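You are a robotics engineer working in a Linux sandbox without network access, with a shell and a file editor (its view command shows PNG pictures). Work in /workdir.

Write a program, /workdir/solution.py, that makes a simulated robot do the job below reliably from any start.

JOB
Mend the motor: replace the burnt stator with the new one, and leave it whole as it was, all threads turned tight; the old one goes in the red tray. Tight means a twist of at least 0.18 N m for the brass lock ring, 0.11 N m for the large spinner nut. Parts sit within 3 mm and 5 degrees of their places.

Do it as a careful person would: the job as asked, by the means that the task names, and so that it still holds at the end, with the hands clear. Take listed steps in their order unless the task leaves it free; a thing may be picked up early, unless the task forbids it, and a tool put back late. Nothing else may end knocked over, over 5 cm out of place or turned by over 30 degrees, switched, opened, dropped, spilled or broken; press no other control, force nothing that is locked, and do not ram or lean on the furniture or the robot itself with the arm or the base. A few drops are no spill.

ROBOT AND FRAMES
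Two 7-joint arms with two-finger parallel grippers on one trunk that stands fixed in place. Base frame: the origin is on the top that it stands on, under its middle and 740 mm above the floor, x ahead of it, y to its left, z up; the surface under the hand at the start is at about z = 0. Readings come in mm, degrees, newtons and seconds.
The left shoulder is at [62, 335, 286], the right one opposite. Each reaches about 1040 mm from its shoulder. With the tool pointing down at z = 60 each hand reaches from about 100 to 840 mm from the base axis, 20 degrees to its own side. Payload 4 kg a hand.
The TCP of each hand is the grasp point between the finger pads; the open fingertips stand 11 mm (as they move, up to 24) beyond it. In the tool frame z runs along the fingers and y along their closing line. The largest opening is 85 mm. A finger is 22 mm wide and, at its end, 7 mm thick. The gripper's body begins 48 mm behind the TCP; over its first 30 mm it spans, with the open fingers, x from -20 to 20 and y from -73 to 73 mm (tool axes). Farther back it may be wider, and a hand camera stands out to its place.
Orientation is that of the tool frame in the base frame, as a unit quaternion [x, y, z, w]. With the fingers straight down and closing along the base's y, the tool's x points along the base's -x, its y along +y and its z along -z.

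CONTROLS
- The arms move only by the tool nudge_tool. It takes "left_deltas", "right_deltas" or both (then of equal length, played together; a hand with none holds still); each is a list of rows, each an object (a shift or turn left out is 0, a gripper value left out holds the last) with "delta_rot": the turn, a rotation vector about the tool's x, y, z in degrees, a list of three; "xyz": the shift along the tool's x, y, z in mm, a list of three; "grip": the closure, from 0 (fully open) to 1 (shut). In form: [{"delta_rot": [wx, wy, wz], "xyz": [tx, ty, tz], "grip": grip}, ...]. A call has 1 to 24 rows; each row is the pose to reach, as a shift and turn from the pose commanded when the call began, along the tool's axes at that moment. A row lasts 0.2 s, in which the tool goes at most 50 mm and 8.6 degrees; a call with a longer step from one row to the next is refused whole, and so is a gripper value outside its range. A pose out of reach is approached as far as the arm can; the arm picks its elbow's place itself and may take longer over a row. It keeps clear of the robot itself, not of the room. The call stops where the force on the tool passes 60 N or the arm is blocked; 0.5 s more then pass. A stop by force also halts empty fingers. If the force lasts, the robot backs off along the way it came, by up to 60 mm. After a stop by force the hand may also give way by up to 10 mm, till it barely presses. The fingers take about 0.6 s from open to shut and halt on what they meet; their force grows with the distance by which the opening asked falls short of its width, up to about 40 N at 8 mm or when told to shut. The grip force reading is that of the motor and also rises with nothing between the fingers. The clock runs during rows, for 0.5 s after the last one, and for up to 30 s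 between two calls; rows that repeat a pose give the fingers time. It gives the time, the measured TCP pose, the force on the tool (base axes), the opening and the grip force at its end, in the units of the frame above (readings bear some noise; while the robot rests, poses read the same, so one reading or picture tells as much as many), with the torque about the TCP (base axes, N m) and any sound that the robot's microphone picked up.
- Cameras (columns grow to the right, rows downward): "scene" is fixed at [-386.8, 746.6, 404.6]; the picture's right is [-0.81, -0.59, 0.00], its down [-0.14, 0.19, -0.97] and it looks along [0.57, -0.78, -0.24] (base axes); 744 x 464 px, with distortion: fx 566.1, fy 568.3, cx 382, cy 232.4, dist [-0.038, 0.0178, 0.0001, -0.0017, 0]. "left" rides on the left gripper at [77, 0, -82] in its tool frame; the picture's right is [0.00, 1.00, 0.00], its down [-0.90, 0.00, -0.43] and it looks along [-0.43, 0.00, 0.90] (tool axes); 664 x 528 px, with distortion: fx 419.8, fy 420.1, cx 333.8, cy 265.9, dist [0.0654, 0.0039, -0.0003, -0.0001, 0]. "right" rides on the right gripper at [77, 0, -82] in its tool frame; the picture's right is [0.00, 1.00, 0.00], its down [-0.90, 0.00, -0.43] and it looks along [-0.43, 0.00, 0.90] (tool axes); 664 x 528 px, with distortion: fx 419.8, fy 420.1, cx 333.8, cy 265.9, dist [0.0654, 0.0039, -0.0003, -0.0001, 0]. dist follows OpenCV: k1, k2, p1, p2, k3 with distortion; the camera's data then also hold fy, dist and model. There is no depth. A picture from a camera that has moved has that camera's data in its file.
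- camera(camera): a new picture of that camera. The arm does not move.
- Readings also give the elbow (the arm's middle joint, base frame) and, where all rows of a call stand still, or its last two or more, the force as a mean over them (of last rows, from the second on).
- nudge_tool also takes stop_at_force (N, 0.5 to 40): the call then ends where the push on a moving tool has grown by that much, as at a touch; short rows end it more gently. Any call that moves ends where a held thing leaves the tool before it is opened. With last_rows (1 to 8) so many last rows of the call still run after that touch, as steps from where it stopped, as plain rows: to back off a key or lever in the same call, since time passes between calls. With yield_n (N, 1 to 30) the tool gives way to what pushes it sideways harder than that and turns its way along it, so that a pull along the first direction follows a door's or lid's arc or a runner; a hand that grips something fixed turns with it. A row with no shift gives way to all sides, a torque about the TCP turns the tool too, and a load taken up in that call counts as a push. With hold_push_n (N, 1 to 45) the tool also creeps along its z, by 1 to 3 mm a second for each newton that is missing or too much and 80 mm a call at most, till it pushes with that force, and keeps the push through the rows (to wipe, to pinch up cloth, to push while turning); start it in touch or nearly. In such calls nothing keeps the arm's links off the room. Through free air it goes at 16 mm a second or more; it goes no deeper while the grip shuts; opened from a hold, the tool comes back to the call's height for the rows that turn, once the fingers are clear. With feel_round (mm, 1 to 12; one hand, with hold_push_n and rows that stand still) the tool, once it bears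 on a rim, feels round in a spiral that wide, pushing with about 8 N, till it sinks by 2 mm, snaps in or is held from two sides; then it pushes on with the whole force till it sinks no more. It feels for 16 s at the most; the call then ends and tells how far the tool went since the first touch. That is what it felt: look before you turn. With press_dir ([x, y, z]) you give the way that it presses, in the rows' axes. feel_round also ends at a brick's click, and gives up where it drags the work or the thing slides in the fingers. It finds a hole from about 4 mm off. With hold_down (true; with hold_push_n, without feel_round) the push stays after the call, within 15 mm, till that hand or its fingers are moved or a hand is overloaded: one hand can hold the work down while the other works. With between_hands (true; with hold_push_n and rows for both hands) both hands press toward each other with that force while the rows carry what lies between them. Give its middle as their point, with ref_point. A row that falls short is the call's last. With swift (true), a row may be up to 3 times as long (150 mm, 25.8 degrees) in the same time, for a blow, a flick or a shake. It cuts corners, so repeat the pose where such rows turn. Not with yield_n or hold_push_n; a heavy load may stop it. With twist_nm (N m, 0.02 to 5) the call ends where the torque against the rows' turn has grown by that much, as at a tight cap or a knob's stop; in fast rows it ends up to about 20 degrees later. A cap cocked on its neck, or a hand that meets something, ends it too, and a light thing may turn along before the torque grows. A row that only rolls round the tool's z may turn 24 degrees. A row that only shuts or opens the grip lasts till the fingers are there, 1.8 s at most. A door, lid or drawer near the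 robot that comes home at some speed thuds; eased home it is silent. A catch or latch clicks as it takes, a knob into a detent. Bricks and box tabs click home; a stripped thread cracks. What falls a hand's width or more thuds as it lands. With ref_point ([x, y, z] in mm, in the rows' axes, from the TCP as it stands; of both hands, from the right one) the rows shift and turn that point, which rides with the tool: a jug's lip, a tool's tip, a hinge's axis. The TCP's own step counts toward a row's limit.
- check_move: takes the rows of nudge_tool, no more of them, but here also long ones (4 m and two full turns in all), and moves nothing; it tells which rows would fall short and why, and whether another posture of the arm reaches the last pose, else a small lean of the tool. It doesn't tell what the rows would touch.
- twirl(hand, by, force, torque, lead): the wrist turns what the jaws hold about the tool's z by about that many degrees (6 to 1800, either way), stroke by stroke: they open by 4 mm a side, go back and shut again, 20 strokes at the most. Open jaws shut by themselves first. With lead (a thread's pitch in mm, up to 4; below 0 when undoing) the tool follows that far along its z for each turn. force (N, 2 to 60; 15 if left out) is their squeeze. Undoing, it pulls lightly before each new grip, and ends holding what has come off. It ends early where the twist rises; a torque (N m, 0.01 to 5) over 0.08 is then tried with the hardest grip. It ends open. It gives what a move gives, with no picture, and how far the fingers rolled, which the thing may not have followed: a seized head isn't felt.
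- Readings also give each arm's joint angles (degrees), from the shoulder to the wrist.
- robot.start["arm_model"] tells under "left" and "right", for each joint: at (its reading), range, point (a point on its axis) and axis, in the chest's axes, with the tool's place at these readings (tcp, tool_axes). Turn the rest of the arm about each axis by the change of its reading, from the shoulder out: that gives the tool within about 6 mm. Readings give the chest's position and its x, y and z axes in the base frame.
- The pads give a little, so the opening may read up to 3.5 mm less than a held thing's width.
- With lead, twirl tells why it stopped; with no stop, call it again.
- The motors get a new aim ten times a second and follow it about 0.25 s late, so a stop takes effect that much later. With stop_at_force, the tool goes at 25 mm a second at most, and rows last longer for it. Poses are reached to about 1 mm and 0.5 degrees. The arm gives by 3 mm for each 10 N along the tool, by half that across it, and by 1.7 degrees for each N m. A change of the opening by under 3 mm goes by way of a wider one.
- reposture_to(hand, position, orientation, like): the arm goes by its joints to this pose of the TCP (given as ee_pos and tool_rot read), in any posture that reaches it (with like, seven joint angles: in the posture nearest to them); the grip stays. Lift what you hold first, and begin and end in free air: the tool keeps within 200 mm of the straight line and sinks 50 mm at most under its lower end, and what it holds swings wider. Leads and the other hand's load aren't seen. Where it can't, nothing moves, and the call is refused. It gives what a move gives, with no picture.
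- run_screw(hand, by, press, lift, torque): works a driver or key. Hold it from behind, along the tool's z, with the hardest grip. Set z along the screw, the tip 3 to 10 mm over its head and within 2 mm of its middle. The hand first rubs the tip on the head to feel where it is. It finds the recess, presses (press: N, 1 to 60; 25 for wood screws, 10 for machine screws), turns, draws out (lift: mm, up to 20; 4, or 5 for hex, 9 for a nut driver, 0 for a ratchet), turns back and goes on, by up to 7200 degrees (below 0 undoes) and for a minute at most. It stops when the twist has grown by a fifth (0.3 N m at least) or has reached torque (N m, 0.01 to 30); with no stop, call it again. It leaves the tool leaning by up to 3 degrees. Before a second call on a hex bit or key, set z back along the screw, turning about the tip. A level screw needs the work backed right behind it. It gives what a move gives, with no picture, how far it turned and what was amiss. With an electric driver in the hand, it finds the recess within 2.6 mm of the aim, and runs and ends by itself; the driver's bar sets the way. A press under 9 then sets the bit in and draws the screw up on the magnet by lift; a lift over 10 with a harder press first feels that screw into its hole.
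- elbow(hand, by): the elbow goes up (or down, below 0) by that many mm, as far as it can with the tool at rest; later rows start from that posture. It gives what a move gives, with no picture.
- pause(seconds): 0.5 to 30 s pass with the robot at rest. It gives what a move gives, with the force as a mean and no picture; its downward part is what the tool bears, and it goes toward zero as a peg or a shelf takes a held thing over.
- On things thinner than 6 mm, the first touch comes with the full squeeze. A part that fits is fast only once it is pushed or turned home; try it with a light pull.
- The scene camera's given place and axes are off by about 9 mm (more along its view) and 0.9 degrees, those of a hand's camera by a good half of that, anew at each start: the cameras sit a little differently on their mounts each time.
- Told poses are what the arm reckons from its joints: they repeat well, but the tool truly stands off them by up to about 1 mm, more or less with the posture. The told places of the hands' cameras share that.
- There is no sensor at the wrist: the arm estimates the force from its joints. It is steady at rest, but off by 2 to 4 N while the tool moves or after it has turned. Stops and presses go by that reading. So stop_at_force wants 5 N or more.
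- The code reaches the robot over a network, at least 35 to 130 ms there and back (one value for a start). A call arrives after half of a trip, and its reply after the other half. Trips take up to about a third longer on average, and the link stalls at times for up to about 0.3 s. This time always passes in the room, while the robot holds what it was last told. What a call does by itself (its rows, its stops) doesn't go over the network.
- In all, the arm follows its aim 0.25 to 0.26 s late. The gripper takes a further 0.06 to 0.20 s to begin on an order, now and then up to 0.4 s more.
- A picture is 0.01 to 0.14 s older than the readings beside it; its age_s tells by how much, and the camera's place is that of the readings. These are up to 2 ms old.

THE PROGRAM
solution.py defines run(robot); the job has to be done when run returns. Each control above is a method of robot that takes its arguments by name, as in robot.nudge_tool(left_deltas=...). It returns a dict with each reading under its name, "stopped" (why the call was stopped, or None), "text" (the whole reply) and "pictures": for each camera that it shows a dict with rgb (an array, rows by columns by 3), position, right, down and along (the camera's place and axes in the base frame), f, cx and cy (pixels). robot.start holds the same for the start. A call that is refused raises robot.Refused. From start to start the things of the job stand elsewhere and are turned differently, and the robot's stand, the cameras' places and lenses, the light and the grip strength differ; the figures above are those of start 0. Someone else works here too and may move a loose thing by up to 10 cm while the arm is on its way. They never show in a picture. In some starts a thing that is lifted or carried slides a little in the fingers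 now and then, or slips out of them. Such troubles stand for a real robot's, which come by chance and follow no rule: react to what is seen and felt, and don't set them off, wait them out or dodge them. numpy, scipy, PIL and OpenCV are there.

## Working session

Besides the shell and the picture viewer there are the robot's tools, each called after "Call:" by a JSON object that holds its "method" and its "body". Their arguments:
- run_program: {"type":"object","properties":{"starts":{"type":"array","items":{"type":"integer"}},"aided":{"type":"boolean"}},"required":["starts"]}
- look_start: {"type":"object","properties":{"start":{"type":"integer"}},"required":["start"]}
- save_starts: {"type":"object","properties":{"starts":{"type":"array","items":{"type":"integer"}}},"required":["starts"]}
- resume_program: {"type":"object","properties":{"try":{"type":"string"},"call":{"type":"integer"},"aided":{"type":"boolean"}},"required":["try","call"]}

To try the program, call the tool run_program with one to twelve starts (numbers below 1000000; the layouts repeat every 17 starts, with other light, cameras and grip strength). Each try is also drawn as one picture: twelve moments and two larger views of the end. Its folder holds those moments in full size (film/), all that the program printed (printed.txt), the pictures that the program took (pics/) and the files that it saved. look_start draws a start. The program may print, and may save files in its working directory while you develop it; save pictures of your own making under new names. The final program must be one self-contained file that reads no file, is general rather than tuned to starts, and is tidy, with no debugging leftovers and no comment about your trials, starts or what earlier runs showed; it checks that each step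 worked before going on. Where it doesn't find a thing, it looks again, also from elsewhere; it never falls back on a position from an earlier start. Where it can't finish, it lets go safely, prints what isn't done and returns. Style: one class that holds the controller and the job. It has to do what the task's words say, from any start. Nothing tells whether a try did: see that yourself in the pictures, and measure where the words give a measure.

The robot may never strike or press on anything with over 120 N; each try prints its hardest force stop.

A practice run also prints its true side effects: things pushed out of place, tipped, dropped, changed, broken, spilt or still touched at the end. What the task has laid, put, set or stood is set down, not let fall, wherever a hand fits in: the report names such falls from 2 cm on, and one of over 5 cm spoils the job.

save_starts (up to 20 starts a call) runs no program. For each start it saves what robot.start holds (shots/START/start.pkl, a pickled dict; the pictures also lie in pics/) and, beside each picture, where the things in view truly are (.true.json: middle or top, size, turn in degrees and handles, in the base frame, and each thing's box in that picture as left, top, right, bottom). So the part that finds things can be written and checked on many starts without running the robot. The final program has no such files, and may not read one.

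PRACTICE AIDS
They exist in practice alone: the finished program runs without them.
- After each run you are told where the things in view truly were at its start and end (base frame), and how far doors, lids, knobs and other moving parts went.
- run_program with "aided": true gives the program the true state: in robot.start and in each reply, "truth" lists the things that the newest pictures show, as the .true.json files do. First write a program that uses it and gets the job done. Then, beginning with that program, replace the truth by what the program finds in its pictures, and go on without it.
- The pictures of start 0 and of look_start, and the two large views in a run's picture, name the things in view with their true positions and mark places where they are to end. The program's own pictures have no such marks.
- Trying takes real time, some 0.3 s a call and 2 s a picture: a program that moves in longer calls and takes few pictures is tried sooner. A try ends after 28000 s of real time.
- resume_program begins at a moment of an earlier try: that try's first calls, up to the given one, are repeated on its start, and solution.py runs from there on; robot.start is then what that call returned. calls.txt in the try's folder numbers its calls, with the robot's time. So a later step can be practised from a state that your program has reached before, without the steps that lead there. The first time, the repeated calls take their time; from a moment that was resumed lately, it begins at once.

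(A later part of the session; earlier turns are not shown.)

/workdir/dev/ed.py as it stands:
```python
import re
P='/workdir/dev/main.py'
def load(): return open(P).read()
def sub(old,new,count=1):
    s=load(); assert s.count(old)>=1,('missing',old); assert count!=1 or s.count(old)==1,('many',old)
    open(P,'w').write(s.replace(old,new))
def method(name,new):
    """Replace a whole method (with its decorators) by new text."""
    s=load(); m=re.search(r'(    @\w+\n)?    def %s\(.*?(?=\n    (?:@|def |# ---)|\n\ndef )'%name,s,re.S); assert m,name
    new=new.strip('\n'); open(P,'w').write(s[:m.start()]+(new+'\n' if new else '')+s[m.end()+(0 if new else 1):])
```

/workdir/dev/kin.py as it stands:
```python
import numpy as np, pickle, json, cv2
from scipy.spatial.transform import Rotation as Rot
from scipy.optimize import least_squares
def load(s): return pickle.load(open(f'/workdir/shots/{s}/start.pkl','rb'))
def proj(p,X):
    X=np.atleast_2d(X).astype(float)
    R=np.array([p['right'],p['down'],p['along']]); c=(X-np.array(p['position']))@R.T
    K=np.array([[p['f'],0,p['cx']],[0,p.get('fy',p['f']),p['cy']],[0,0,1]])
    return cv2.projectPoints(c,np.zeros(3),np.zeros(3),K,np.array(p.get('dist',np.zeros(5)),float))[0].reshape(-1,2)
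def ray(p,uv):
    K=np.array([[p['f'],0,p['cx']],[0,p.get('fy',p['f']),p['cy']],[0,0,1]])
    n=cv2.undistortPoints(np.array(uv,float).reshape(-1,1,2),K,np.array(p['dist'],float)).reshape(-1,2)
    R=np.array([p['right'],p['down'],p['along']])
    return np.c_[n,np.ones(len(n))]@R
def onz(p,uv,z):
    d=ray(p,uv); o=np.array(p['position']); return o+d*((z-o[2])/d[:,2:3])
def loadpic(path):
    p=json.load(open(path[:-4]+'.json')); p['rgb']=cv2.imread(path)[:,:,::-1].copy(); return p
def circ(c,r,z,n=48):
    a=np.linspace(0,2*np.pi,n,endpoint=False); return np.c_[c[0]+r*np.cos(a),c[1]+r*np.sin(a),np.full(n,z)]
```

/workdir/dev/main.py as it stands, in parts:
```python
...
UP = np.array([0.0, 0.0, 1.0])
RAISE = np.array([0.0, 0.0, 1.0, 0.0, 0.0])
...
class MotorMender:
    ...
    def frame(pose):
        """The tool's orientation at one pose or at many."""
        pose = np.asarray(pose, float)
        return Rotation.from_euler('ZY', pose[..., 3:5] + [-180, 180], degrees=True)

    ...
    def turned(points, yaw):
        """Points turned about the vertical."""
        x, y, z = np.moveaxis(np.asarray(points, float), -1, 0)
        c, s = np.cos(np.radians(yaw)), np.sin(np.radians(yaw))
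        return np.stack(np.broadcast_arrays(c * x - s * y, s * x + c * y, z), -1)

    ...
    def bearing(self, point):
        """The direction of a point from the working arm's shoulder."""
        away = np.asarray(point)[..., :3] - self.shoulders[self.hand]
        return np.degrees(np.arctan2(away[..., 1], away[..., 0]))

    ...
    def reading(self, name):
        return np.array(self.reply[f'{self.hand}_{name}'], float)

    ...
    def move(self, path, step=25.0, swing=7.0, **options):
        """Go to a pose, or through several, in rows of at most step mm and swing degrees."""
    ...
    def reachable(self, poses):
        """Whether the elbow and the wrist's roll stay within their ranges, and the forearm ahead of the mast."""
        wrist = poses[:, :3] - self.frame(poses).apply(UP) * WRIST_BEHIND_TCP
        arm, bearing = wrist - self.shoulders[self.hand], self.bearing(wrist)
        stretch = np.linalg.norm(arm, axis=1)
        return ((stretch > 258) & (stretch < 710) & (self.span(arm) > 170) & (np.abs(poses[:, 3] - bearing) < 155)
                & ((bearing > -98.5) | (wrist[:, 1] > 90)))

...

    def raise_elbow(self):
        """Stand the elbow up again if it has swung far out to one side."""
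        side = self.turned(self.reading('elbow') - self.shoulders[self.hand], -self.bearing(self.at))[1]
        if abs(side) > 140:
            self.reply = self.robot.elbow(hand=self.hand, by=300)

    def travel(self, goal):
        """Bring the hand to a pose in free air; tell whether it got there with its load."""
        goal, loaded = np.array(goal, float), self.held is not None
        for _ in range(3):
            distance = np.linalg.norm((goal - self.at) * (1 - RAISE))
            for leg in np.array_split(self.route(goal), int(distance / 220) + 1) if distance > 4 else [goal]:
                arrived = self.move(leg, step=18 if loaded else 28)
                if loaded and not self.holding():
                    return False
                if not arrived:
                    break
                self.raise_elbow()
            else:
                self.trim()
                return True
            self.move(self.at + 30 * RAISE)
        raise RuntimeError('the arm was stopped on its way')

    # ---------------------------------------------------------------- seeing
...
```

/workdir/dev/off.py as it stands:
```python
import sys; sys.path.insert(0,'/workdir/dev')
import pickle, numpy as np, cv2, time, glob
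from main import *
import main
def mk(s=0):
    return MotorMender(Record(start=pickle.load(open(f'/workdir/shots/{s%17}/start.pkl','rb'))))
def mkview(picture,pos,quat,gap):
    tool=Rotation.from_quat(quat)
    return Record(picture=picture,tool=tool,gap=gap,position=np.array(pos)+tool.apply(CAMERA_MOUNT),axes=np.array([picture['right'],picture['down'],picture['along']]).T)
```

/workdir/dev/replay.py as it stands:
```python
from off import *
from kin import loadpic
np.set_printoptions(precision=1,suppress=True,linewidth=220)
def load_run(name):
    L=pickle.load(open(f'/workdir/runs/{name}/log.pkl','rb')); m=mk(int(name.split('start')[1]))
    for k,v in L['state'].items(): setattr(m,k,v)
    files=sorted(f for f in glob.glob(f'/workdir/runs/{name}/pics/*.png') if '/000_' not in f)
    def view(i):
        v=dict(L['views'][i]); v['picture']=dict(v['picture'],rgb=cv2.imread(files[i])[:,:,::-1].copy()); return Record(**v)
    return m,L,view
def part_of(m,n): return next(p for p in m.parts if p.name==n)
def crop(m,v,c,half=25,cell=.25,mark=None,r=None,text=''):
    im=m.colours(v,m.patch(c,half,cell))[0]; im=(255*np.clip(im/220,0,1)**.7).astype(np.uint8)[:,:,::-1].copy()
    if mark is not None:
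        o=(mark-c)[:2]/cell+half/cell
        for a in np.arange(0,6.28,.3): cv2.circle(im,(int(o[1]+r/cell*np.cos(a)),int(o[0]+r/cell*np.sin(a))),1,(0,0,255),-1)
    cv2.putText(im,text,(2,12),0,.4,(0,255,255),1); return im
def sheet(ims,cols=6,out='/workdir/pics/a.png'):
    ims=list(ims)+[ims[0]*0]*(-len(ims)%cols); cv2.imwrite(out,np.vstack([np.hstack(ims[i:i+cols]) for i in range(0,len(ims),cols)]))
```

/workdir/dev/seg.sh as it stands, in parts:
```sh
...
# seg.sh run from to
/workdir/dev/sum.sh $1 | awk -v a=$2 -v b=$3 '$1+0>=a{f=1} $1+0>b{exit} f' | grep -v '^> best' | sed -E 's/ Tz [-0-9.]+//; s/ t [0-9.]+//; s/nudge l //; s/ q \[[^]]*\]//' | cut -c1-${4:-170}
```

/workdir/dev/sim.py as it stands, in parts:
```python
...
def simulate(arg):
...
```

```bash
cd /workdir/dev && export OMP_NUM_THREADS=1 && cat > /tmp/a.py <<'E'
import sys,os,re; sys.path.insert(0,'/workdir/dev')
from replay import *
m=mk(0); W=[]
for d in sorted(glob.glob('/workdir/runs/02[1245]_*')):
    for k in re.findall(r'< best_pose \[(.*)\]',open(d+'/log.txt').read()):
        p=np.array(k.split(),float); w=p[:3]-m.frame(p).apply(UP)*309
        if m.bearing(w)<-96: W.append((round(float(m.bearing(w)),1),os.path.basename(d),p,w))
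for w in sorted(W,key=lambda w:w[0]): print(*w)
E
python3 /tmp/a.py
```

```text
-102.2 021_start9 [  -9.4 -242.6   26.  -196.5  -10. ] [ -60.8 -227.4  330.3]
-101.7 024_start26 [  -5.5 -243.9   26.  -206.5  -10. ] [ -53.5 -220.   330.3]
-99.8 025_start32 [ 127.3 -223.3   26.4 -225.7  -39.8] [-10.8 -81.7 263.8]
-98.1 021_start13 [  24.2 -228.7   26.  -223.4  -10. ] [ -14.8 -191.8  330.3]
-97.7 024_start30 [  28.1 -231.    26.  -223.2  -10. ] [ -11.  -194.3  330.3]
-97.7 024_start64 [  28.3 -231.4   26.  -223.2  -10. ] [ -10.8 -194.7  330.3]
-97.0 024_start47 [  28.4 -232.4   26.  -233.2  -10. ] [  -3.7 -189.4  330.3]
-96.3 021_start1 [  -0.7 -219.5   24.4 -196.3    0. ] [  -0.7 -219.5  333.4]
-96.3 024_start35 [  -0.4 -219.6   24.4 -186.3    0. ] [  -0.4 -219.6  333.4]
-96.3 025_start35 [  -0.7 -219.5   24.4 -196.3    0. ] [  -0.7 -219.5  333.4]
```

```bash
cd /workdir/dev && export OMP_NUM_THREADS=1 && python3 - <<'E'
import sys; sys.path.insert(0,'/workdir/dev')
from ed import *
sub("(bearing > -98.5) |","(bearing > wrist[:, 1] / 30 - 96) |")
E
python3 -c "
from sim import *
print(simulate((9,1))[0])"; cat main.py wrap.py > ../solution.py
```

```text
9 The motor is mended. cpu 20 n 177 zmax 186 roto[182. -70.] lock[  86. -134.] coll[214.  90.] grip the new stator:14 tilt -10; fit the new stator:14 tilt -10
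```

Call:
{"method": "run_program", "body": {"starts": [34,36,37,38,39,41,42,43,44,45,46,48], "aided": true}}

```text
start 34: the program ran to its end; ended at 448 s after 247 calls; force stops 0; side effects: none; picture: runs/026_start34/film.png
truly, at the start (base frame, mm): new stator middle [19.0, -188.0, 9.0], turned 93.0 degrees; long propeller middle [160.0, -100.0, 86.0], turned -75.0 degrees; blue washer middle [160.0, -100.0, 93.0], turned -90.0 degrees; rotor bell middle [160.0, -100.0, 71.0], turned -90.0 degrees; large spinner nut middle [160.0, -100.0, 108.0], turned -90.0 degrees; scrap top [395.0, 269.0, 4.0], turned 138.0 degrees; leaflet middle [382.0, -109.0, 133.0], turned -82.0 degrees; red tray middle [395.0, 269.0, 14.0], turned 138.0 degrees; orange wire reel middle [530.0, -660.0, 25.0], turned -90.0 degrees
truly, at the end (base frame, mm): new stator middle [160.0, -100.0, 48.0], turned 150.0 degrees; long propeller middle [160.0, -100.0, 86.0], turned -76.0 degrees; blue washer middle [160.0, -100.0, 93.0], turned -91.0 degrees; brass lock ring middle [160.0, -100.0, 67.0], turned -45.0 degrees; rotor bell middle [160.0, -100.0, 71.0], turned -91.0 degrees; large spinner nut middle [160.0, -100.0, 108.0], turned -91.0 degrees; burnt stator middle [395.0, 270.0, 13.0], turned -122.0 degrees; leaflet middle [382.0, -109.0, 133.0], turned -82.0 degrees
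The lock ring held 0.24 N m.
The spinner nut held 0.15 N m.
The motor is mended.
calls 247 pics 32 cpu 28

start 36: the program ran to its end; ended at 452 s after 253 calls; force stops 0; side effects: none; picture: runs/026_start36/film.png
truly, at the start (base frame, mm): new stator middle [233.0, -245.0, 9.0], turned 145.0 degrees; long propeller middle [160.0, -100.0, 86.0], turned -75.0 degrees; blue washer middle [160.0, -100.0, 93.0], turned -90.0 degrees; rotor bell middle [160.0, -100.0, 71.0], turned -90.0 degrees; large spinner nut middle [160.0, -100.0, 108.0], turned -90.0 degrees; leaflet middle [431.0, -95.0, 133.0], turned -95.0 degrees; red tray middle [417.0, 235.0, 14.0], turned 175.0 degrees
truly, at the end (base frame, mm): new stator middle [160.0, -100.0, 48.0], turned 142.0 degrees; white spacer collar middle [160.0, -100.0, 60.0], turned -68.0 degrees; long propeller middle [160.0, -100.0, 86.0], turned -76.0 degrees; blue washer middle [160.0, -100.0, 93.0], turned -92.0 degrees; brass lock ring middle [160.0, -100.0, 67.0], turned -16.0 degrees; rotor bell middle [160.0, -100.0, 71.0], turned -91.0 degrees; large spinner nut middle [160.0, -100.0, 108.0], turned -91.0 degrees; burnt stator middle [418.0, 235.0, 13.0], turned 60.0 degrees; leaflet middle [431.0, -95.0, 133.0], turned -95.0 degrees
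The lock ring held 0.26 N m.
The spinner nut held 0.15 N m.
The motor is mended.
calls 253 pics 32 cpu 28

start 37: the program ran to its end; ended at 431 s after 234 calls; force stops 0; side effects: none; picture: runs/026_start37/film.png
truly, at the start (base frame, mm): new stator middle [148.0, -181.0, 9.0], turned 175.0 degrees; long propeller middle [160.0, 0.0, 86.0], turned -75.0 degrees; rotor bell middle [160.0, 0.0, 71.0], turned -90.0 degrees; large spinner nut middle [160.0, 0.0, 108.0], turned -90.0 degrees; burnt stator middle [160.0, 0.0, 48.0], turned -90.0 degrees; scrap top [353.0, 284.0, 4.0], turned 175.0 degrees; leaflet middle [422.0, -13.0, 133.0], turned -83.0 degrees; red tray middle [353.0, 284.0, 14.0], turned 175.0 degrees; orange wire reel middle [530.0, -560.0, 25.0], turned -90.0 degrees
truly, at the end (base frame, mm): new stator middle [160.0, 0.0, 48.0], turned -179.0 degrees; white spacer collar middle [160.0, 0.0, 60.0], turned -121.0 degrees; long propeller middle [160.0, 0.0, 86.0], turned -76.0 degrees; blue washer middle [160.0, 0.0, 93.0], turned -91.0 degrees; brass lock ring middle [160.0, 0.0, 67.0], turned -67.0 degrees; rotor bell middle [160.0, 0.0, 71.0], turned -91.0 degrees; large spinner nut middle [160.0, 0.0, 108.0], turned -90.0 degrees; burnt stator middle [354.0, 283.0, 13.0], turned 60.0 degrees; scrap top [353.0, 284.0, 4.0], turned 175.0 degrees; leaflet middle [422.0, -13.0, 133.0], turned -83.0 degrees; red tray middle [353.0, 284.0, 14.0], turned 175.0 degrees
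The lock ring held 0.26 N m.
The spinner nut held 0.15 N m.
The motor is mended.
calls 234 pics 32 cpu 28

start 38: the program ran to its end; ended at 456 s after 246 calls; force stops 0; side effects: none; picture: runs/026_start38/film.png
truly, at the start (base frame, mm): new stator middle [36.0, -190.0, 9.0], turned -73.0 degrees; long propeller middle [160.0, 0.0, 86.0], turned -75.0 degrees; rotor bell middle [160.0, 0.0, 71.0], turned -90.0 degrees; large spinner nut middle [160.0, 0.0, 108.0], turned -90.0 degrees; burnt stator middle [160.0, 0.0, 48.0], turned -90.0 degrees; scrap top [405.0, 252.0, 4.0], turned 139.0 degrees; leaflet middle [443.0, -114.0, 133.0], turned -84.0 degrees; red tray middle [405.0, 252.0, 14.0], turned 139.0 degrees
truly, at the end (base frame, mm): new stator middle [160.0, 0.0, 48.0], turned -123.0 degrees; white spacer collar middle [160.0, 0.0, 60.0], turned -112.0 degrees; long propeller middle [160.0, 0.0, 86.0], turned -76.0 degrees; blue washer middle [160.0, 0.0, 93.0], turned -91.0 degrees; brass lock ring middle [160.0, 0.0, 67.0], turned -49.0 degrees; rotor bell middle [160.0, 0.0, 71.0], turned -91.0 degrees; large spinner nut middle [160.0, 0.0, 108.0], turned -90.0 degrees; burnt stator middle [405.0, 252.0, 13.0], turned 31.0 degrees; leaflet middle [443.0, -114.0, 133.0], turned -84.0 degrees; red tray middle [405.0, 252.0, 14.0], turned 139.0 degrees
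The lock ring held 0.23 N m.
The spinner nut held 0.15 N m.
The motor is mended.
calls 246 pics 32 cpu 29

start 39: the program ran to its end; ended at 465 s after 249 calls; force stops 0; side effects: none; picture: runs/026_start39/film.png
truly, at the start (base frame, mm): long propeller middle [160.0, -100.0, 86.0], turned -75.0 degrees; blue washer middle [160.0, -100.0, 93.0], turned -90.0 degrees; rotor bell middle [160.0, -100.0, 71.0], turned -90.0 degrees; large spinner nut middle [160.0, -100.0, 108.0], turned -90.0 degrees; leaflet middle [408.0, -210.0, 133.0], turned -98.0 degrees; red tray middle [417.0, 265.0, 14.0], turned 134.0 degrees
truly, at the end (base frame, mm): new stator middle [160.0, -100.0, 48.0], turned 23.0 degrees; white spacer collar middle [159.0, -100.0, 60.0], turned -47.0 degrees; long propeller middle [160.0, -100.0, 86.0], turned -76.0 degrees; blue washer middle [160.0, -100.0, 93.0], turned -91.0 degrees; brass lock ring middle [160.0, -100.0, 67.0], turned 12.0 degrees; rotor bell middle [160.0, -100.0, 71.0], turned -91.0 degrees; large spinner nut middle [160.0, -100.0, 108.0], turned -91.0 degrees; burnt stator middle [416.0, 266.0, 13.0], turned -121.0 degrees; leaflet middle [408.0, -210.0, 133.0], turned -98.0 degrees
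The lock ring held 0.40 N m.
The spinner nut held 0.15 N m.
The motor is mended.
calls 249 pics 32 cpu 29

start 41: the program ran to its end; ended at 474 s after 269 calls; force stops 0; side effects: none; picture: runs/026_start41/film.png
truly, at the start (base frame, mm): new stator middle [21.0, -212.0, 9.0], turned 48.0 degrees; long propeller middle [160.0, 0.0, 86.0], turned -75.0 degrees; blue washer middle [160.0, 0.0, 93.0], turned -90.0 degrees; rotor bell middle [160.0, 0.0, 71.0], turned -90.0 degrees; large spinner nut middle [160.0, 0.0, 108.0], turned -90.0 degrees; scrap top [438.0, 409.0, 4.0], turned -162.0 degrees; leaflet middle [370.0, 14.0, 133.0], turned -96.0 degrees; red tray middle [438.0, 409.0, 14.0], turned -162.0 degrees
truly, at the end (base frame, mm): new stator middle [160.0, 1.0, 48.0], turned 180.0 degrees; long propeller middle [160.0, 0.0, 86.0], turned -77.0 degrees; blue washer middle [160.0, 0.0, 93.0], turned -92.0 degrees; brass lock ring middle [160.0, 0.0, 67.0], turned -118.0 degrees; rotor bell middle [160.0, 0.0, 71.0], turned -92.0 degrees; large spinner nut middle [160.0, 0.0, 108.0], turned -91.0 degrees; burnt stator middle [437.0, 408.0, 13.0], turned -90.0 degrees; scrap top [438.0, 409.0, 4.0], turned -162.0 degrees; leaflet middle [370.0, 14.0, 133.0], turned -96.0 degrees
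The lock ring held 0.30 N m.
The spinner nut held 0.15 N m.
The motor is mended.
calls 269 pics 32 cpu 28

start 42: the program ran to its end; ended at 451 s after 234 calls; force stops 0; side effects: none; picture: runs/026_start42/film.png
truly, at the start (base frame, mm): new stator middle [119.0, -231.0, 9.0], turned -96.0 degrees; long propeller middle [160.0, 0.0, 86.0], turned -75.0 degrees; blue washer middle [160.0, 0.0, 93.0], turned -90.0 degrees; rotor bell middle [160.0, 0.0, 71.0], turned -90.0 degrees; large spinner nut middle [160.0, 0.0, 108.0], turned -90.0 degrees; scrap top [358.0, 402.0, 4.0], turned 176.0 degrees; leaflet middle [397.0, -32.0, 133.0], turned -93.0 degrees; red tray middle [358.0, 402.0, 14.0], turned 176.0 degrees; purple stock bin middle [500.0, 580.0, 35.0], turned -86.0 degrees
truly, at the end (base frame, mm): new stator middle [160.0, 0.0, 48.0], turned 174.0 degrees; white spacer collar middle [159.0, 0.0, 60.0], turned -95.0 degrees; long propeller middle [160.0, 0.0, 86.0], turned -76.0 degrees; blue washer middle [160.0, 0.0, 93.0], turned -91.0 degrees; brass lock ring middle [160.0, 0.0, 67.0], turned -67.0 degrees; rotor bell middle [160.0, 0.0, 71.0], turned -91.0 degrees; large spinner nut middle [160.0, 0.0, 108.0], turned -91.0 degrees; burnt stator middle [360.0, 402.0, 13.0], turned -90.0 degrees; scrap top [358.0, 402.0, 4.0], turned 176.0 degrees; leaflet middle [397.0, -32.0, 133.0], turned -93.0 degrees
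The lock ring held 0.40 N m.
The spinner nut held 0.15 N m.
The motor is mended.
calls 234 pics 32 cpu 28

start 43: the program ran to its end; ended at 535 s after 313 calls; force stops 0; side effects: none; picture: runs/026_start43/film.png
truly, at the start (base frame, mm): new stator middle [-6.0, -244.0, 9.0], turned -9.0 degrees; long propeller middle [110.0, 50.0, 86.0], turned -75.0 degrees; blue washer middle [110.0, 50.0, 93.0], turned -90.0 degrees; rotor bell middle [110.0, 50.0, 71.0], turned -90.0 degrees; large spinner nut middle [110.0, 50.0, 108.0], turned -90.0 degrees; scrap top [382.0, 353.0, 4.0], turned 131.0 degrees; leaflet middle [355.0, 14.0, 133.0], turned -96.0 degrees; red tray middle [382.0, 353.0, 14.0], turned 131.0 degrees
truly, at the end (base frame, mm): new stator middle [110.0, 50.0, 48.0], turned -177.0 degrees; white spacer collar middle [110.0, 50.0, 60.0], turned -170.0 degrees; long propeller middle [110.0, 50.0, 86.0], turned -76.0 degrees; blue washer middle [110.0, 50.0, 93.0], turned -92.0 degrees; brass lock ring middle [110.0, 50.0, 67.0], turned -168.0 degrees; rotor bell middle [110.0, 50.0, 71.0], turned -92.0 degrees; large spinner nut middle [110.0, 50.0, 108.0], turned -91.0 degrees; burnt stator middle [383.0, 353.0, 13.0], turned -60.0 degrees; leaflet middle [355.0, 14.0, 133.0], turned -96.0 degrees
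The lock ring held 0.29 N m.
The spinner nut held 0.15 N m.
The motor is mended.
calls 313 pics 32 cpu 28

start 44: the program ran to its end; ended at 435 s after 235 calls; force stops 0; side effects: none; picture: runs/026_start44/film.png
truly, at the start (base frame, mm): new stator middle [156.0, -244.0, 9.0], turned 179.0 degrees; long propeller middle [160.0, -100.0, 86.0], turned -75.0 degrees; blue washer middle [160.0, -100.0, 93.0], turned -90.0 degrees; rotor bell middle [160.0, -100.0, 71.0], turned -90.0 degrees; large spinner nut middle [160.0, -100.0, 108.0], turned -90.0 degrees; scrap top [441.0, 161.0, 4.0], turned 178.0 degrees; leaflet middle [365.0, -228.0, 133.0], turned -95.0 degrees; red tray middle [441.0, 161.0, 14.0], turned 178.0 degrees
truly, at the end (base frame, mm): new stator middle [160.0, -100.0, 48.0], turned 172.0 degrees; white spacer collar middle [160.0, -100.0, 60.0], turned -124.0 degrees; long propeller middle [160.0, -100.0, 86.0], turned -76.0 degrees; blue washer middle [160.0, -100.0, 93.0], turned -91.0 degrees; brass lock ring middle [160.0, -100.0, 67.0], turned -31.0 degrees; rotor bell middle [160.0, -100.0, 71.0], turned -91.0 degrees; large spinner nut middle [160.0, -100.0, 108.0], turned -90.0 degrees; burnt stator middle [439.0, 160.0, 13.0], turned -90.0 degrees; scrap top [441.0, 161.0, 4.0], turned 178.0 degrees; leaflet middle [365.0, -228.0, 133.0], turned -95.0 degrees
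The lock ring held 0.28 N m.
The spinner nut held 0.15 N m.
The motor is mended.
calls 235 pics 32 cpu 29

start 45: the program ran to its end; ended at 505 s after 290 calls; force stops 0; side effects: none; picture: runs/026_start45/film.png
truly, at the start (base frame, mm): new stator middle [37.0, -120.0, 9.0], turned 7.0 degrees; long propeller middle [110.0, 50.0, 86.0], turned -75.0 degrees; rotor bell middle [110.0, 50.0, 71.0], turned -90.0 degrees; large spinner nut middle [110.0, 50.0, 108.0], turned -90.0 degrees; burnt stator middle [110.0, 50.0, 48.0], turned -90.0 degrees; scrap top [471.0, 409.0, 4.0], turned 153.0 degrees; leaflet middle [349.0, 66.0, 133.0], turned -73.0 degrees; red tray middle [471.0, 409.0, 14.0], turned 153.0 degrees; purple stock bin middle [450.0, 630.0, 35.0], turned -86.0 degrees
truly, at the end (base frame, mm): new stator middle [110.0, 50.0, 48.0], turned -5.0 degrees; white spacer collar middle [110.0, 51.0, 60.0], turned -177.0 degrees; long propeller middle [110.0, 50.0, 86.0], turned -76.0 degrees; blue washer middle [110.0, 50.0, 93.0], turned -91.0 degrees; brass lock ring middle [110.0, 50.0, 67.0], turned 155.0 degrees; rotor bell middle [110.0, 50.0, 71.0], turned -91.0 degrees; large spinner nut middle [110.0, 50.0, 108.0], turned -90.0 degrees; burnt stator middle [470.0, 407.0, 13.0], turned -90.0 degrees; scrap top [471.0, 409.0, 4.0], turned 153.0 degrees; leaflet middle [349.0, 66.0, 133.0], turned -73.0 degrees
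The lock ring held 0.33 N m.
The spinner nut held 0.15 N m.
The motor is mended.
calls 290 pics 32 cpu 28

start 46: the program ran to its end; ended at 454 s after 248 calls; force stops 0; side effects: none; picture: runs/026_start46/film.png
truly, at the start (base frame, mm): long propeller middle [160.0, 0.0, 86.0], turned -75.0 degrees; blue washer middle [160.0, 0.0, 93.0], turned -90.0 degrees; rotor bell middle [160.0, 0.0, 71.0], turned -90.0 degrees; large spinner nut middle [160.0, 0.0, 108.0], turned -90.0 degrees; scrap top [425.0, 373.0, 4.0], turned -171.0 degrees; leaflet middle [449.0, 23.0, 133.0], turned -83.0 degrees; red tray middle [425.0, 373.0, 14.0], turned -171.0 degrees; purple stock bin middle [500.0, 580.0, 35.0], turned -86.0 degrees
truly, at the end (base frame, mm): new stator middle [161.0, 0.0, 48.0], turned 94.0 degrees; white spacer collar middle [160.0, 0.0, 60.0], turned -66.0 degrees; long propeller middle [160.0, 0.0, 86.0], turned -76.0 degrees; blue washer middle [160.0, 0.0, 93.0], turned -91.0 degrees; brass lock ring middle [160.0, 0.0, 67.0], turned -80.0 degrees; rotor bell middle [160.0, 0.0, 71.0], turned -91.0 degrees; large spinner nut middle [160.0, 0.0, 108.0], turned -91.0 degrees; leaflet middle [449.0, 23.0, 133.0], turned -83.0 degrees
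The lock ring held 0.27 N m.
The spinner nut held 0.15 N m.
The motor is mended.
calls 248 pics 35 cpu 29

start 48: the program ran to its end; ended at 435 s after 234 calls; force stops 0; side effects: none; picture: runs/026_start48/film.png
truly, at the start (base frame, mm): new stator middle [7.0, -202.0, 9.0], turned -58.0 degrees; long propeller middle [160.0, -200.0, 86.0], turned -75.0 degrees; blue washer middle [160.0, -200.0, 93.0], turned -90.0 degrees; rotor bell middle [160.0, -200.0, 71.0], turned -90.0 degrees; large spinner nut middle [160.0, -200.0, 108.0], turned -90.0 degrees; scrap top [409.0, 228.0, 4.0], turned 148.0 degrees; leaflet middle [435.0, -173.0, 133.0], turned -87.0 degrees; orange wire reel middle [530.0, -760.0, 25.0], turned -90.0 degrees; red tray middle [409.0, 228.0, 14.0], turned 148.0 degrees
truly, at the end (base frame, mm): new stator middle [159.0, -200.0, 48.0], turned -2.0 degrees; white spacer collar middle [159.0, -200.0, 60.0], turned -141.0 degrees; long propeller middle [160.0, -200.0, 86.0], turned -76.0 degrees; blue washer middle [160.0, -200.0, 93.0], turned -91.0 degrees; brass lock ring middle [160.0, -200.0, 67.0], turned -67.0 degrees; rotor bell middle [160.0, -200.0, 71.0], turned -91.0 degrees; large spinner nut middle [160.0, -200.0, 108.0], turned -91.0 degrees; burnt stator middle [408.0, 228.0, 13.0], turned -122.0 degrees; leaflet middle [435.0, -173.0, 133.0], turned -87.0 degrees
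The lock ring held 0.32 N m.
The spinner nut held 0.15 N m.
The motor is mended.
calls 234 pics 32 cpu 28
```

```bash
cd /workdir/dev && export OMP_NUM_THREADS=1 && python3 odd.py 026 | cut -c1-140; cat > /tmp/a.py <<'E'
import sys,os,re; sys.path.insert(0,'/workdir/dev')
from replay import *
ims=[]
for n in ('026_start37','026_start42'):
    m,L,view=load_run(n)
    for i,name,foot,reach,r,t,held in L['spots']:
        if 'stator' in name and reach in (3,14,8) and r is not None: ims.append(crop(m,view(i),r+UP*18,half=28,cell=.18,text=f"{name} {reach} yaw {t and t['yaw']}"))
sheet(ims,5)
print({k:v for k,v in L['views'][-1]['truth'].items() if 'new stator' in k})
E
python3 /tmp/a.py
```

```text
026_start34 elbow 0 twists 0.00 0.24 0.20 -0.02 0.59
      [rotor] call 236 F 22
026_start36 elbow 0 twists -0.01 0.33 0.26
026_start37 elbow 2 twists 0.26 0.36
026_start38 elbow 1 twists 0.04 0.23 0.33
026_start39 elbow 0 twists 0.17 0.40 0.50
026_start41 elbow 3 twists 0.30 0.30
026_start42 elbow 1 twists 0.49 0.40
026_start43 elbow 1 twists 0.44 0.29
026_start44 elbow 0 twists 0.17 0.28 0.38
026_start45 elbow 1 twists 0.33 0.44
026_start46 elbow 2 twists 0.27 0.28
      [rotor] < pick_loose False
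      [rotor] > search rotor
026_start48 elbow 1 twists 0.32 0.39
      [] call 4  left hand out of reach, approached as far as the arm can: row 3 (row 3: joint 6 at its end (1 is at the shoul
      [] call 17  left hand out of reach, approached as far as the arm can: row 7 (row 7: the arm would meet the other arm; sho
{'new stator': {'name': 'new stator', 'centre': [160.0, 0.0, 48.0], 'size': [40.0, 40.0, 18.0], 'yaw': 174.0, 'tilt': 0, 'foot_top_z': [39.0, 57.0]}}
```

View /workdir/pics/a.png

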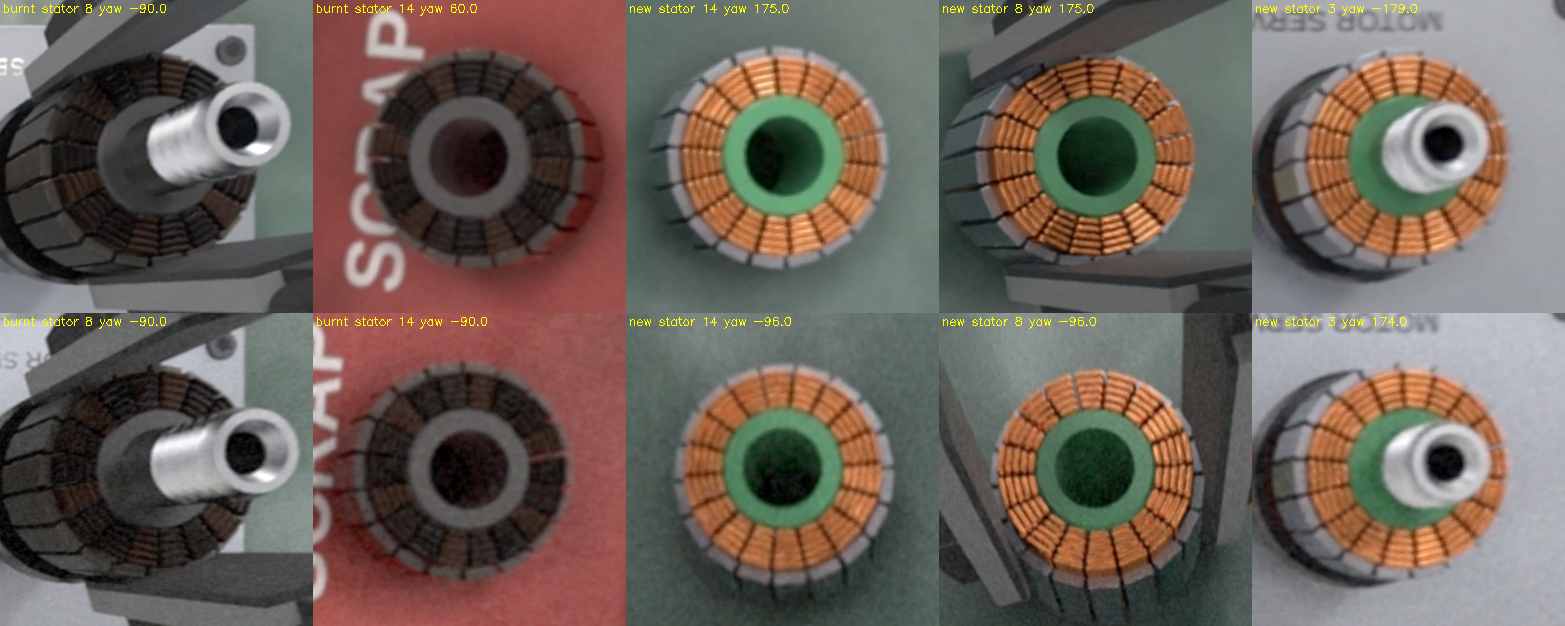

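```bash
cd /workdir/dev && sed -n 1,50p ../runs/026_start48/log.txt | grep -v '^> \|calibrate' | sed -E 's/ F \[[^]]*\] Tz [-0-9.]+//; s/ t [0-9.]+//; s/nudge //; s/ gap.* q / q /' | cut -c1-260 | head -32; echo; grep -B4 -A6 '^236 ' ../runs/026_start34/log.txt | sed -E 's/ Tz [-0-9.]+//; s/ t [0-9.]+//; s/nudge l //; s/ q \[[^]]*\]//' | cut -c1-150; echo; grep -B10 -A14 'search rotor' ../runs/026_start46/log.txt | sed -E 's/ Tz [-0-9.]+//; s/ t [0-9.]+//; s/nudge l //; s/ q \[[^]]*\]//' | cut -c1-170
```

```text
1 r 6  [422.3, -463.5, 401.0] az 180.0 q [25, 14, 61, 80, -12, 93, -146]
2 r 3  [380.1, -463.9, 399.4] az 180.0 q [31, 5, 61, 86, -5, 91, -150]
3 repos r 0  [149.9, -650.0, 400.2] az -100.2 q [-9, 2, 70, 89, -2, 91, -22]
4 l 5  [538.3, -62.7, 371.2] az 179.9 q [38, 54, -8, 9, 8, 117, 140] left hand out of reach, approached as far as the arm can: row 3 (row 3: joint 6 at its end (1 is at the shoulder); short by 4.0 mm and 0.0 degrees)
5 l 8  [380.3, -61.3, 371.7] az 179.9 q [44, 28, -13, 59, 6, 94, 125]
6 repos l 0  [350.1, 280.2, 400.5] az -79.9 q [15, -3, 5, 92, 0, 90, 70]
7 l 5  [349.5, 380.5, 379.9] az -80.1 q [1, -2, 25, 97, -13, 89, 105]
8 camera pic 0
9 l 6  [319.5, 243.6, 379.6] az -85.2 q [6, -8, 4, 102, -14, 84, 84]
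10 l 6  [289.3, 109.5, 378.6] az -90.1 q [17, -6, -13, 100, -14, 78, 62]
11 camera pic 1
12 l 6  [223.3, 3.7, 378.8] az -90.0 q [27, -2, -28, 97, -10, 73, 37]
13 l 6  [159.4, -99.7, 379.2] az -90.0 q [42, 10, -38, 87, 3, 71, 10]
14 camera pic 2
< best_pose [ 155.3 -205.1  240.   -79.9    0. ]
15 l 8  [154.8, -204.9, 238.6] az -80.3 q [64, 38, -30, 69, 18, 77, -13]
16 camera pic 3
< best_pose [ 159.1 -198.8  170.  -159.4    0. ]
17 l 13  [155.8, -196.2, 198.8] az -122.7 q [59, 42, -39, 76, 26, 72, 24] left hand out of reach, approached as far as the arm can: row 7 (row 7: the arm would meet the other arm; short by 3.0 mm and 4.0 degrees)
18 l 3  [155.5, -196.2, 229.3] az -122.6 q [59, 40, -40, 73, 25, 76, 25]
19 l 7  [158.5, -199.2, 170.4] az -159.1 q [55, 46, -48, 77, 34, 71, 55]
20 camera pic 4
< best_pose [ 159.9 -200.   160.   -69.3    0. ]
21 l 14  [159.2, -200.0, 160.3] az -69.2 q [66, 41, -25, 79, 18, 64, -23]
22 camera pic 5
< best_pose [ 159.8 -199.8  170.    20.7    0. ]
23 l 14  [159.6, -199.9, 170.5] az 20.5 q [78, 38, -3, 79, 2, 63, -101]
24 camera pic 6
< propeller_yaw -76.0
   SPOT new stator pic 3 exp [ 168.1 -281.1    0. ] reach 280 d [-161.6   79.5] true ([7.0, -202.0, 9.0], 0.0, 'tilt', 0, 'yaw', -58.0)
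   SPOT new stator pic 3 exp [   6.5 -201.7    0. ] reach 10 d [0. 0.] true ([7.0, -202.0, 9.0], 0.0, 'tilt', 0, 'yaw', -58.0)
< spin_plan (0, np.float64(-75.99999999999999), np.int64(0))

234 3 {'stop_at_force': 10} [159.5, -98.8, 86.9] az -75.5 F [0.6, 2.5, 4.0] gap 48.4 gf 40.7
< thread_on True
> snap_home 
235 2  [159.5, -98.8, 86.9] az -75.6 F [0.6, 2.8, 4.5] gap 48.4 gf 40.5
236 6  [159.5, -98.8, 86.8] az -75.6 F [-1.6, 8.2, 19.9] gap 48.4 gf 41.3
237 2  [159.5, -98.7, 86.8] az -75.6 F [-1.0, 5.4, 11.5] gap 48.4 gf 40.8
238 1  [159.5, -98.8, 86.8] az -75.6 F [-1.6, 0.6, 2.4] gap 63.2 gf 0.1
239 7  [159.5, -98.9, 166.5] az -75.6 F [0.4, 0.2, 1.3] gap 63.2 gf 0.1
240 camera pic 31
   SPOT rotor pic 31 exp [160.  -99.2  37. ] reach 3 d [-0.   0.5] true ([160.0, -100.0, 71.0], 37.0, 'tilt', 0, 'yaw', -90.0)
< put_on_post True

< propeller_yaw -75.92981771715748
212 6  [277.6, -6.3, 66.4] az -76.4 F [-0.3, -1.3, 2.7] gap 63.2 gf 0.1
213 10 {'stop_at_force': 12} [278.0, -7.3, 45.7] az -76.4 F [-0.2, 1.0, -0.1] gap 63.2 gf 0.1
214 1  [278.1, -7.3, 45.7] az -76.4 F [-0.2, 0.3, -0.7] gap 48.0 gf 38.0
215 camera pic 29
   SPOT rotor pic 29 exp [278.   -6.2  -0. ] reach 8 d [-1.   0.9] true ([278.0, -6.0, 34.0], 0.0, 'tilt', 0, 'yaw', -90.0)
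216 4  [278.0, -6.5, 67.5] az -76.4 F [0.1, 1.0, -0.8] gap 22.4 gf 37.7
217 18 {'stop_at_force': 7} [278.0, -6.5, 67.5] az -76.4 F [0.0, -0.3, 0.6] gap 22.4 gf 38.1 stopped in row 3 (left hand): the force on the tool changed by as much as was
218 1  [277.9, -6.5, 67.4] az -76.4 F [0.2, -0.5, 0.1] gap 63.7 gf 0.0
< pick_loose False
> search rotor 
219 5  [278.0, -7.0, 149.9] az -76.4 F [-0.3, 0.9, -2.4] gap 63.7 gf 0.1
220 1  [278.1, -6.5, 149.6] az -76.4 F [0.3, 1.0, -2.6] gap 85.1 gf 0.0
> best_pose   
< best_pose [278.   -6.2 200.  -57.    0. ]
221 5  [277.7, -6.7, 199.6] az -57.2 F [1.2, 2.1, -4.2] gap 85.1 gf 0.0
222 elbow l 0 {'by': 300} [278.0, -6.7, 199.6] az -57.2 F [-0.3, -0.7, -0.8] gap 85.1 gf 0.1 left hand out of reach, approached as far as the arm can: row 1
223 camera pic 30
   SPOT rotor pic 30 exp [319.4 -71.3   0. ] reach 251 d [-41.7  66.1] true ([278.0, -5.0, 34.0], 0.0, 'tilt', 0, 'yaw', -88.0)
   SPOT rotor pic 30 exp [277.7  -5.2   0. ] reach 10 d [-0.   0.2] true ([278.0, -5.0, 34.0], 0.0, 'tilt', 0, 'yaw', -88.0)
> propeller_yaw 
< propeller_yaw -73.92981771715748
> pick_loose rotor
> best_pose    
< best_pose [277.7  -5.1  45.  -73.9   0. ]
```

```bash
cd /workdir/dev && export OMP_NUM_THREADS=1 && python3 - <<'E'
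import sys; sys.path.insert(0,'/workdir/dev')
from ed import *
method('raise_elbow','''
    def raise_elbow(self, limit):
        """Stand the elbow up again if it has swung out sideways by more than a limit."""
        side = self.turned(self.reading('elbow') - self.shoulders[self.hand], -self.bearing(self.at))[1]
        if abs(side) > limit:
            self.reply = self.robot.elbow(hand=self.hand, by=300)
''')
sub("                self.raise_elbow()\n","                self.raise_elbow(140)\n")
sub("            self.move(self.at + 30 * RAISE)\n","            self.move(self.at + 30 * RAISE)\n            self.raise_elbow(50)\n")
E
cat main.py wrap.py > ../solution.py
```

```text
(no output)
```

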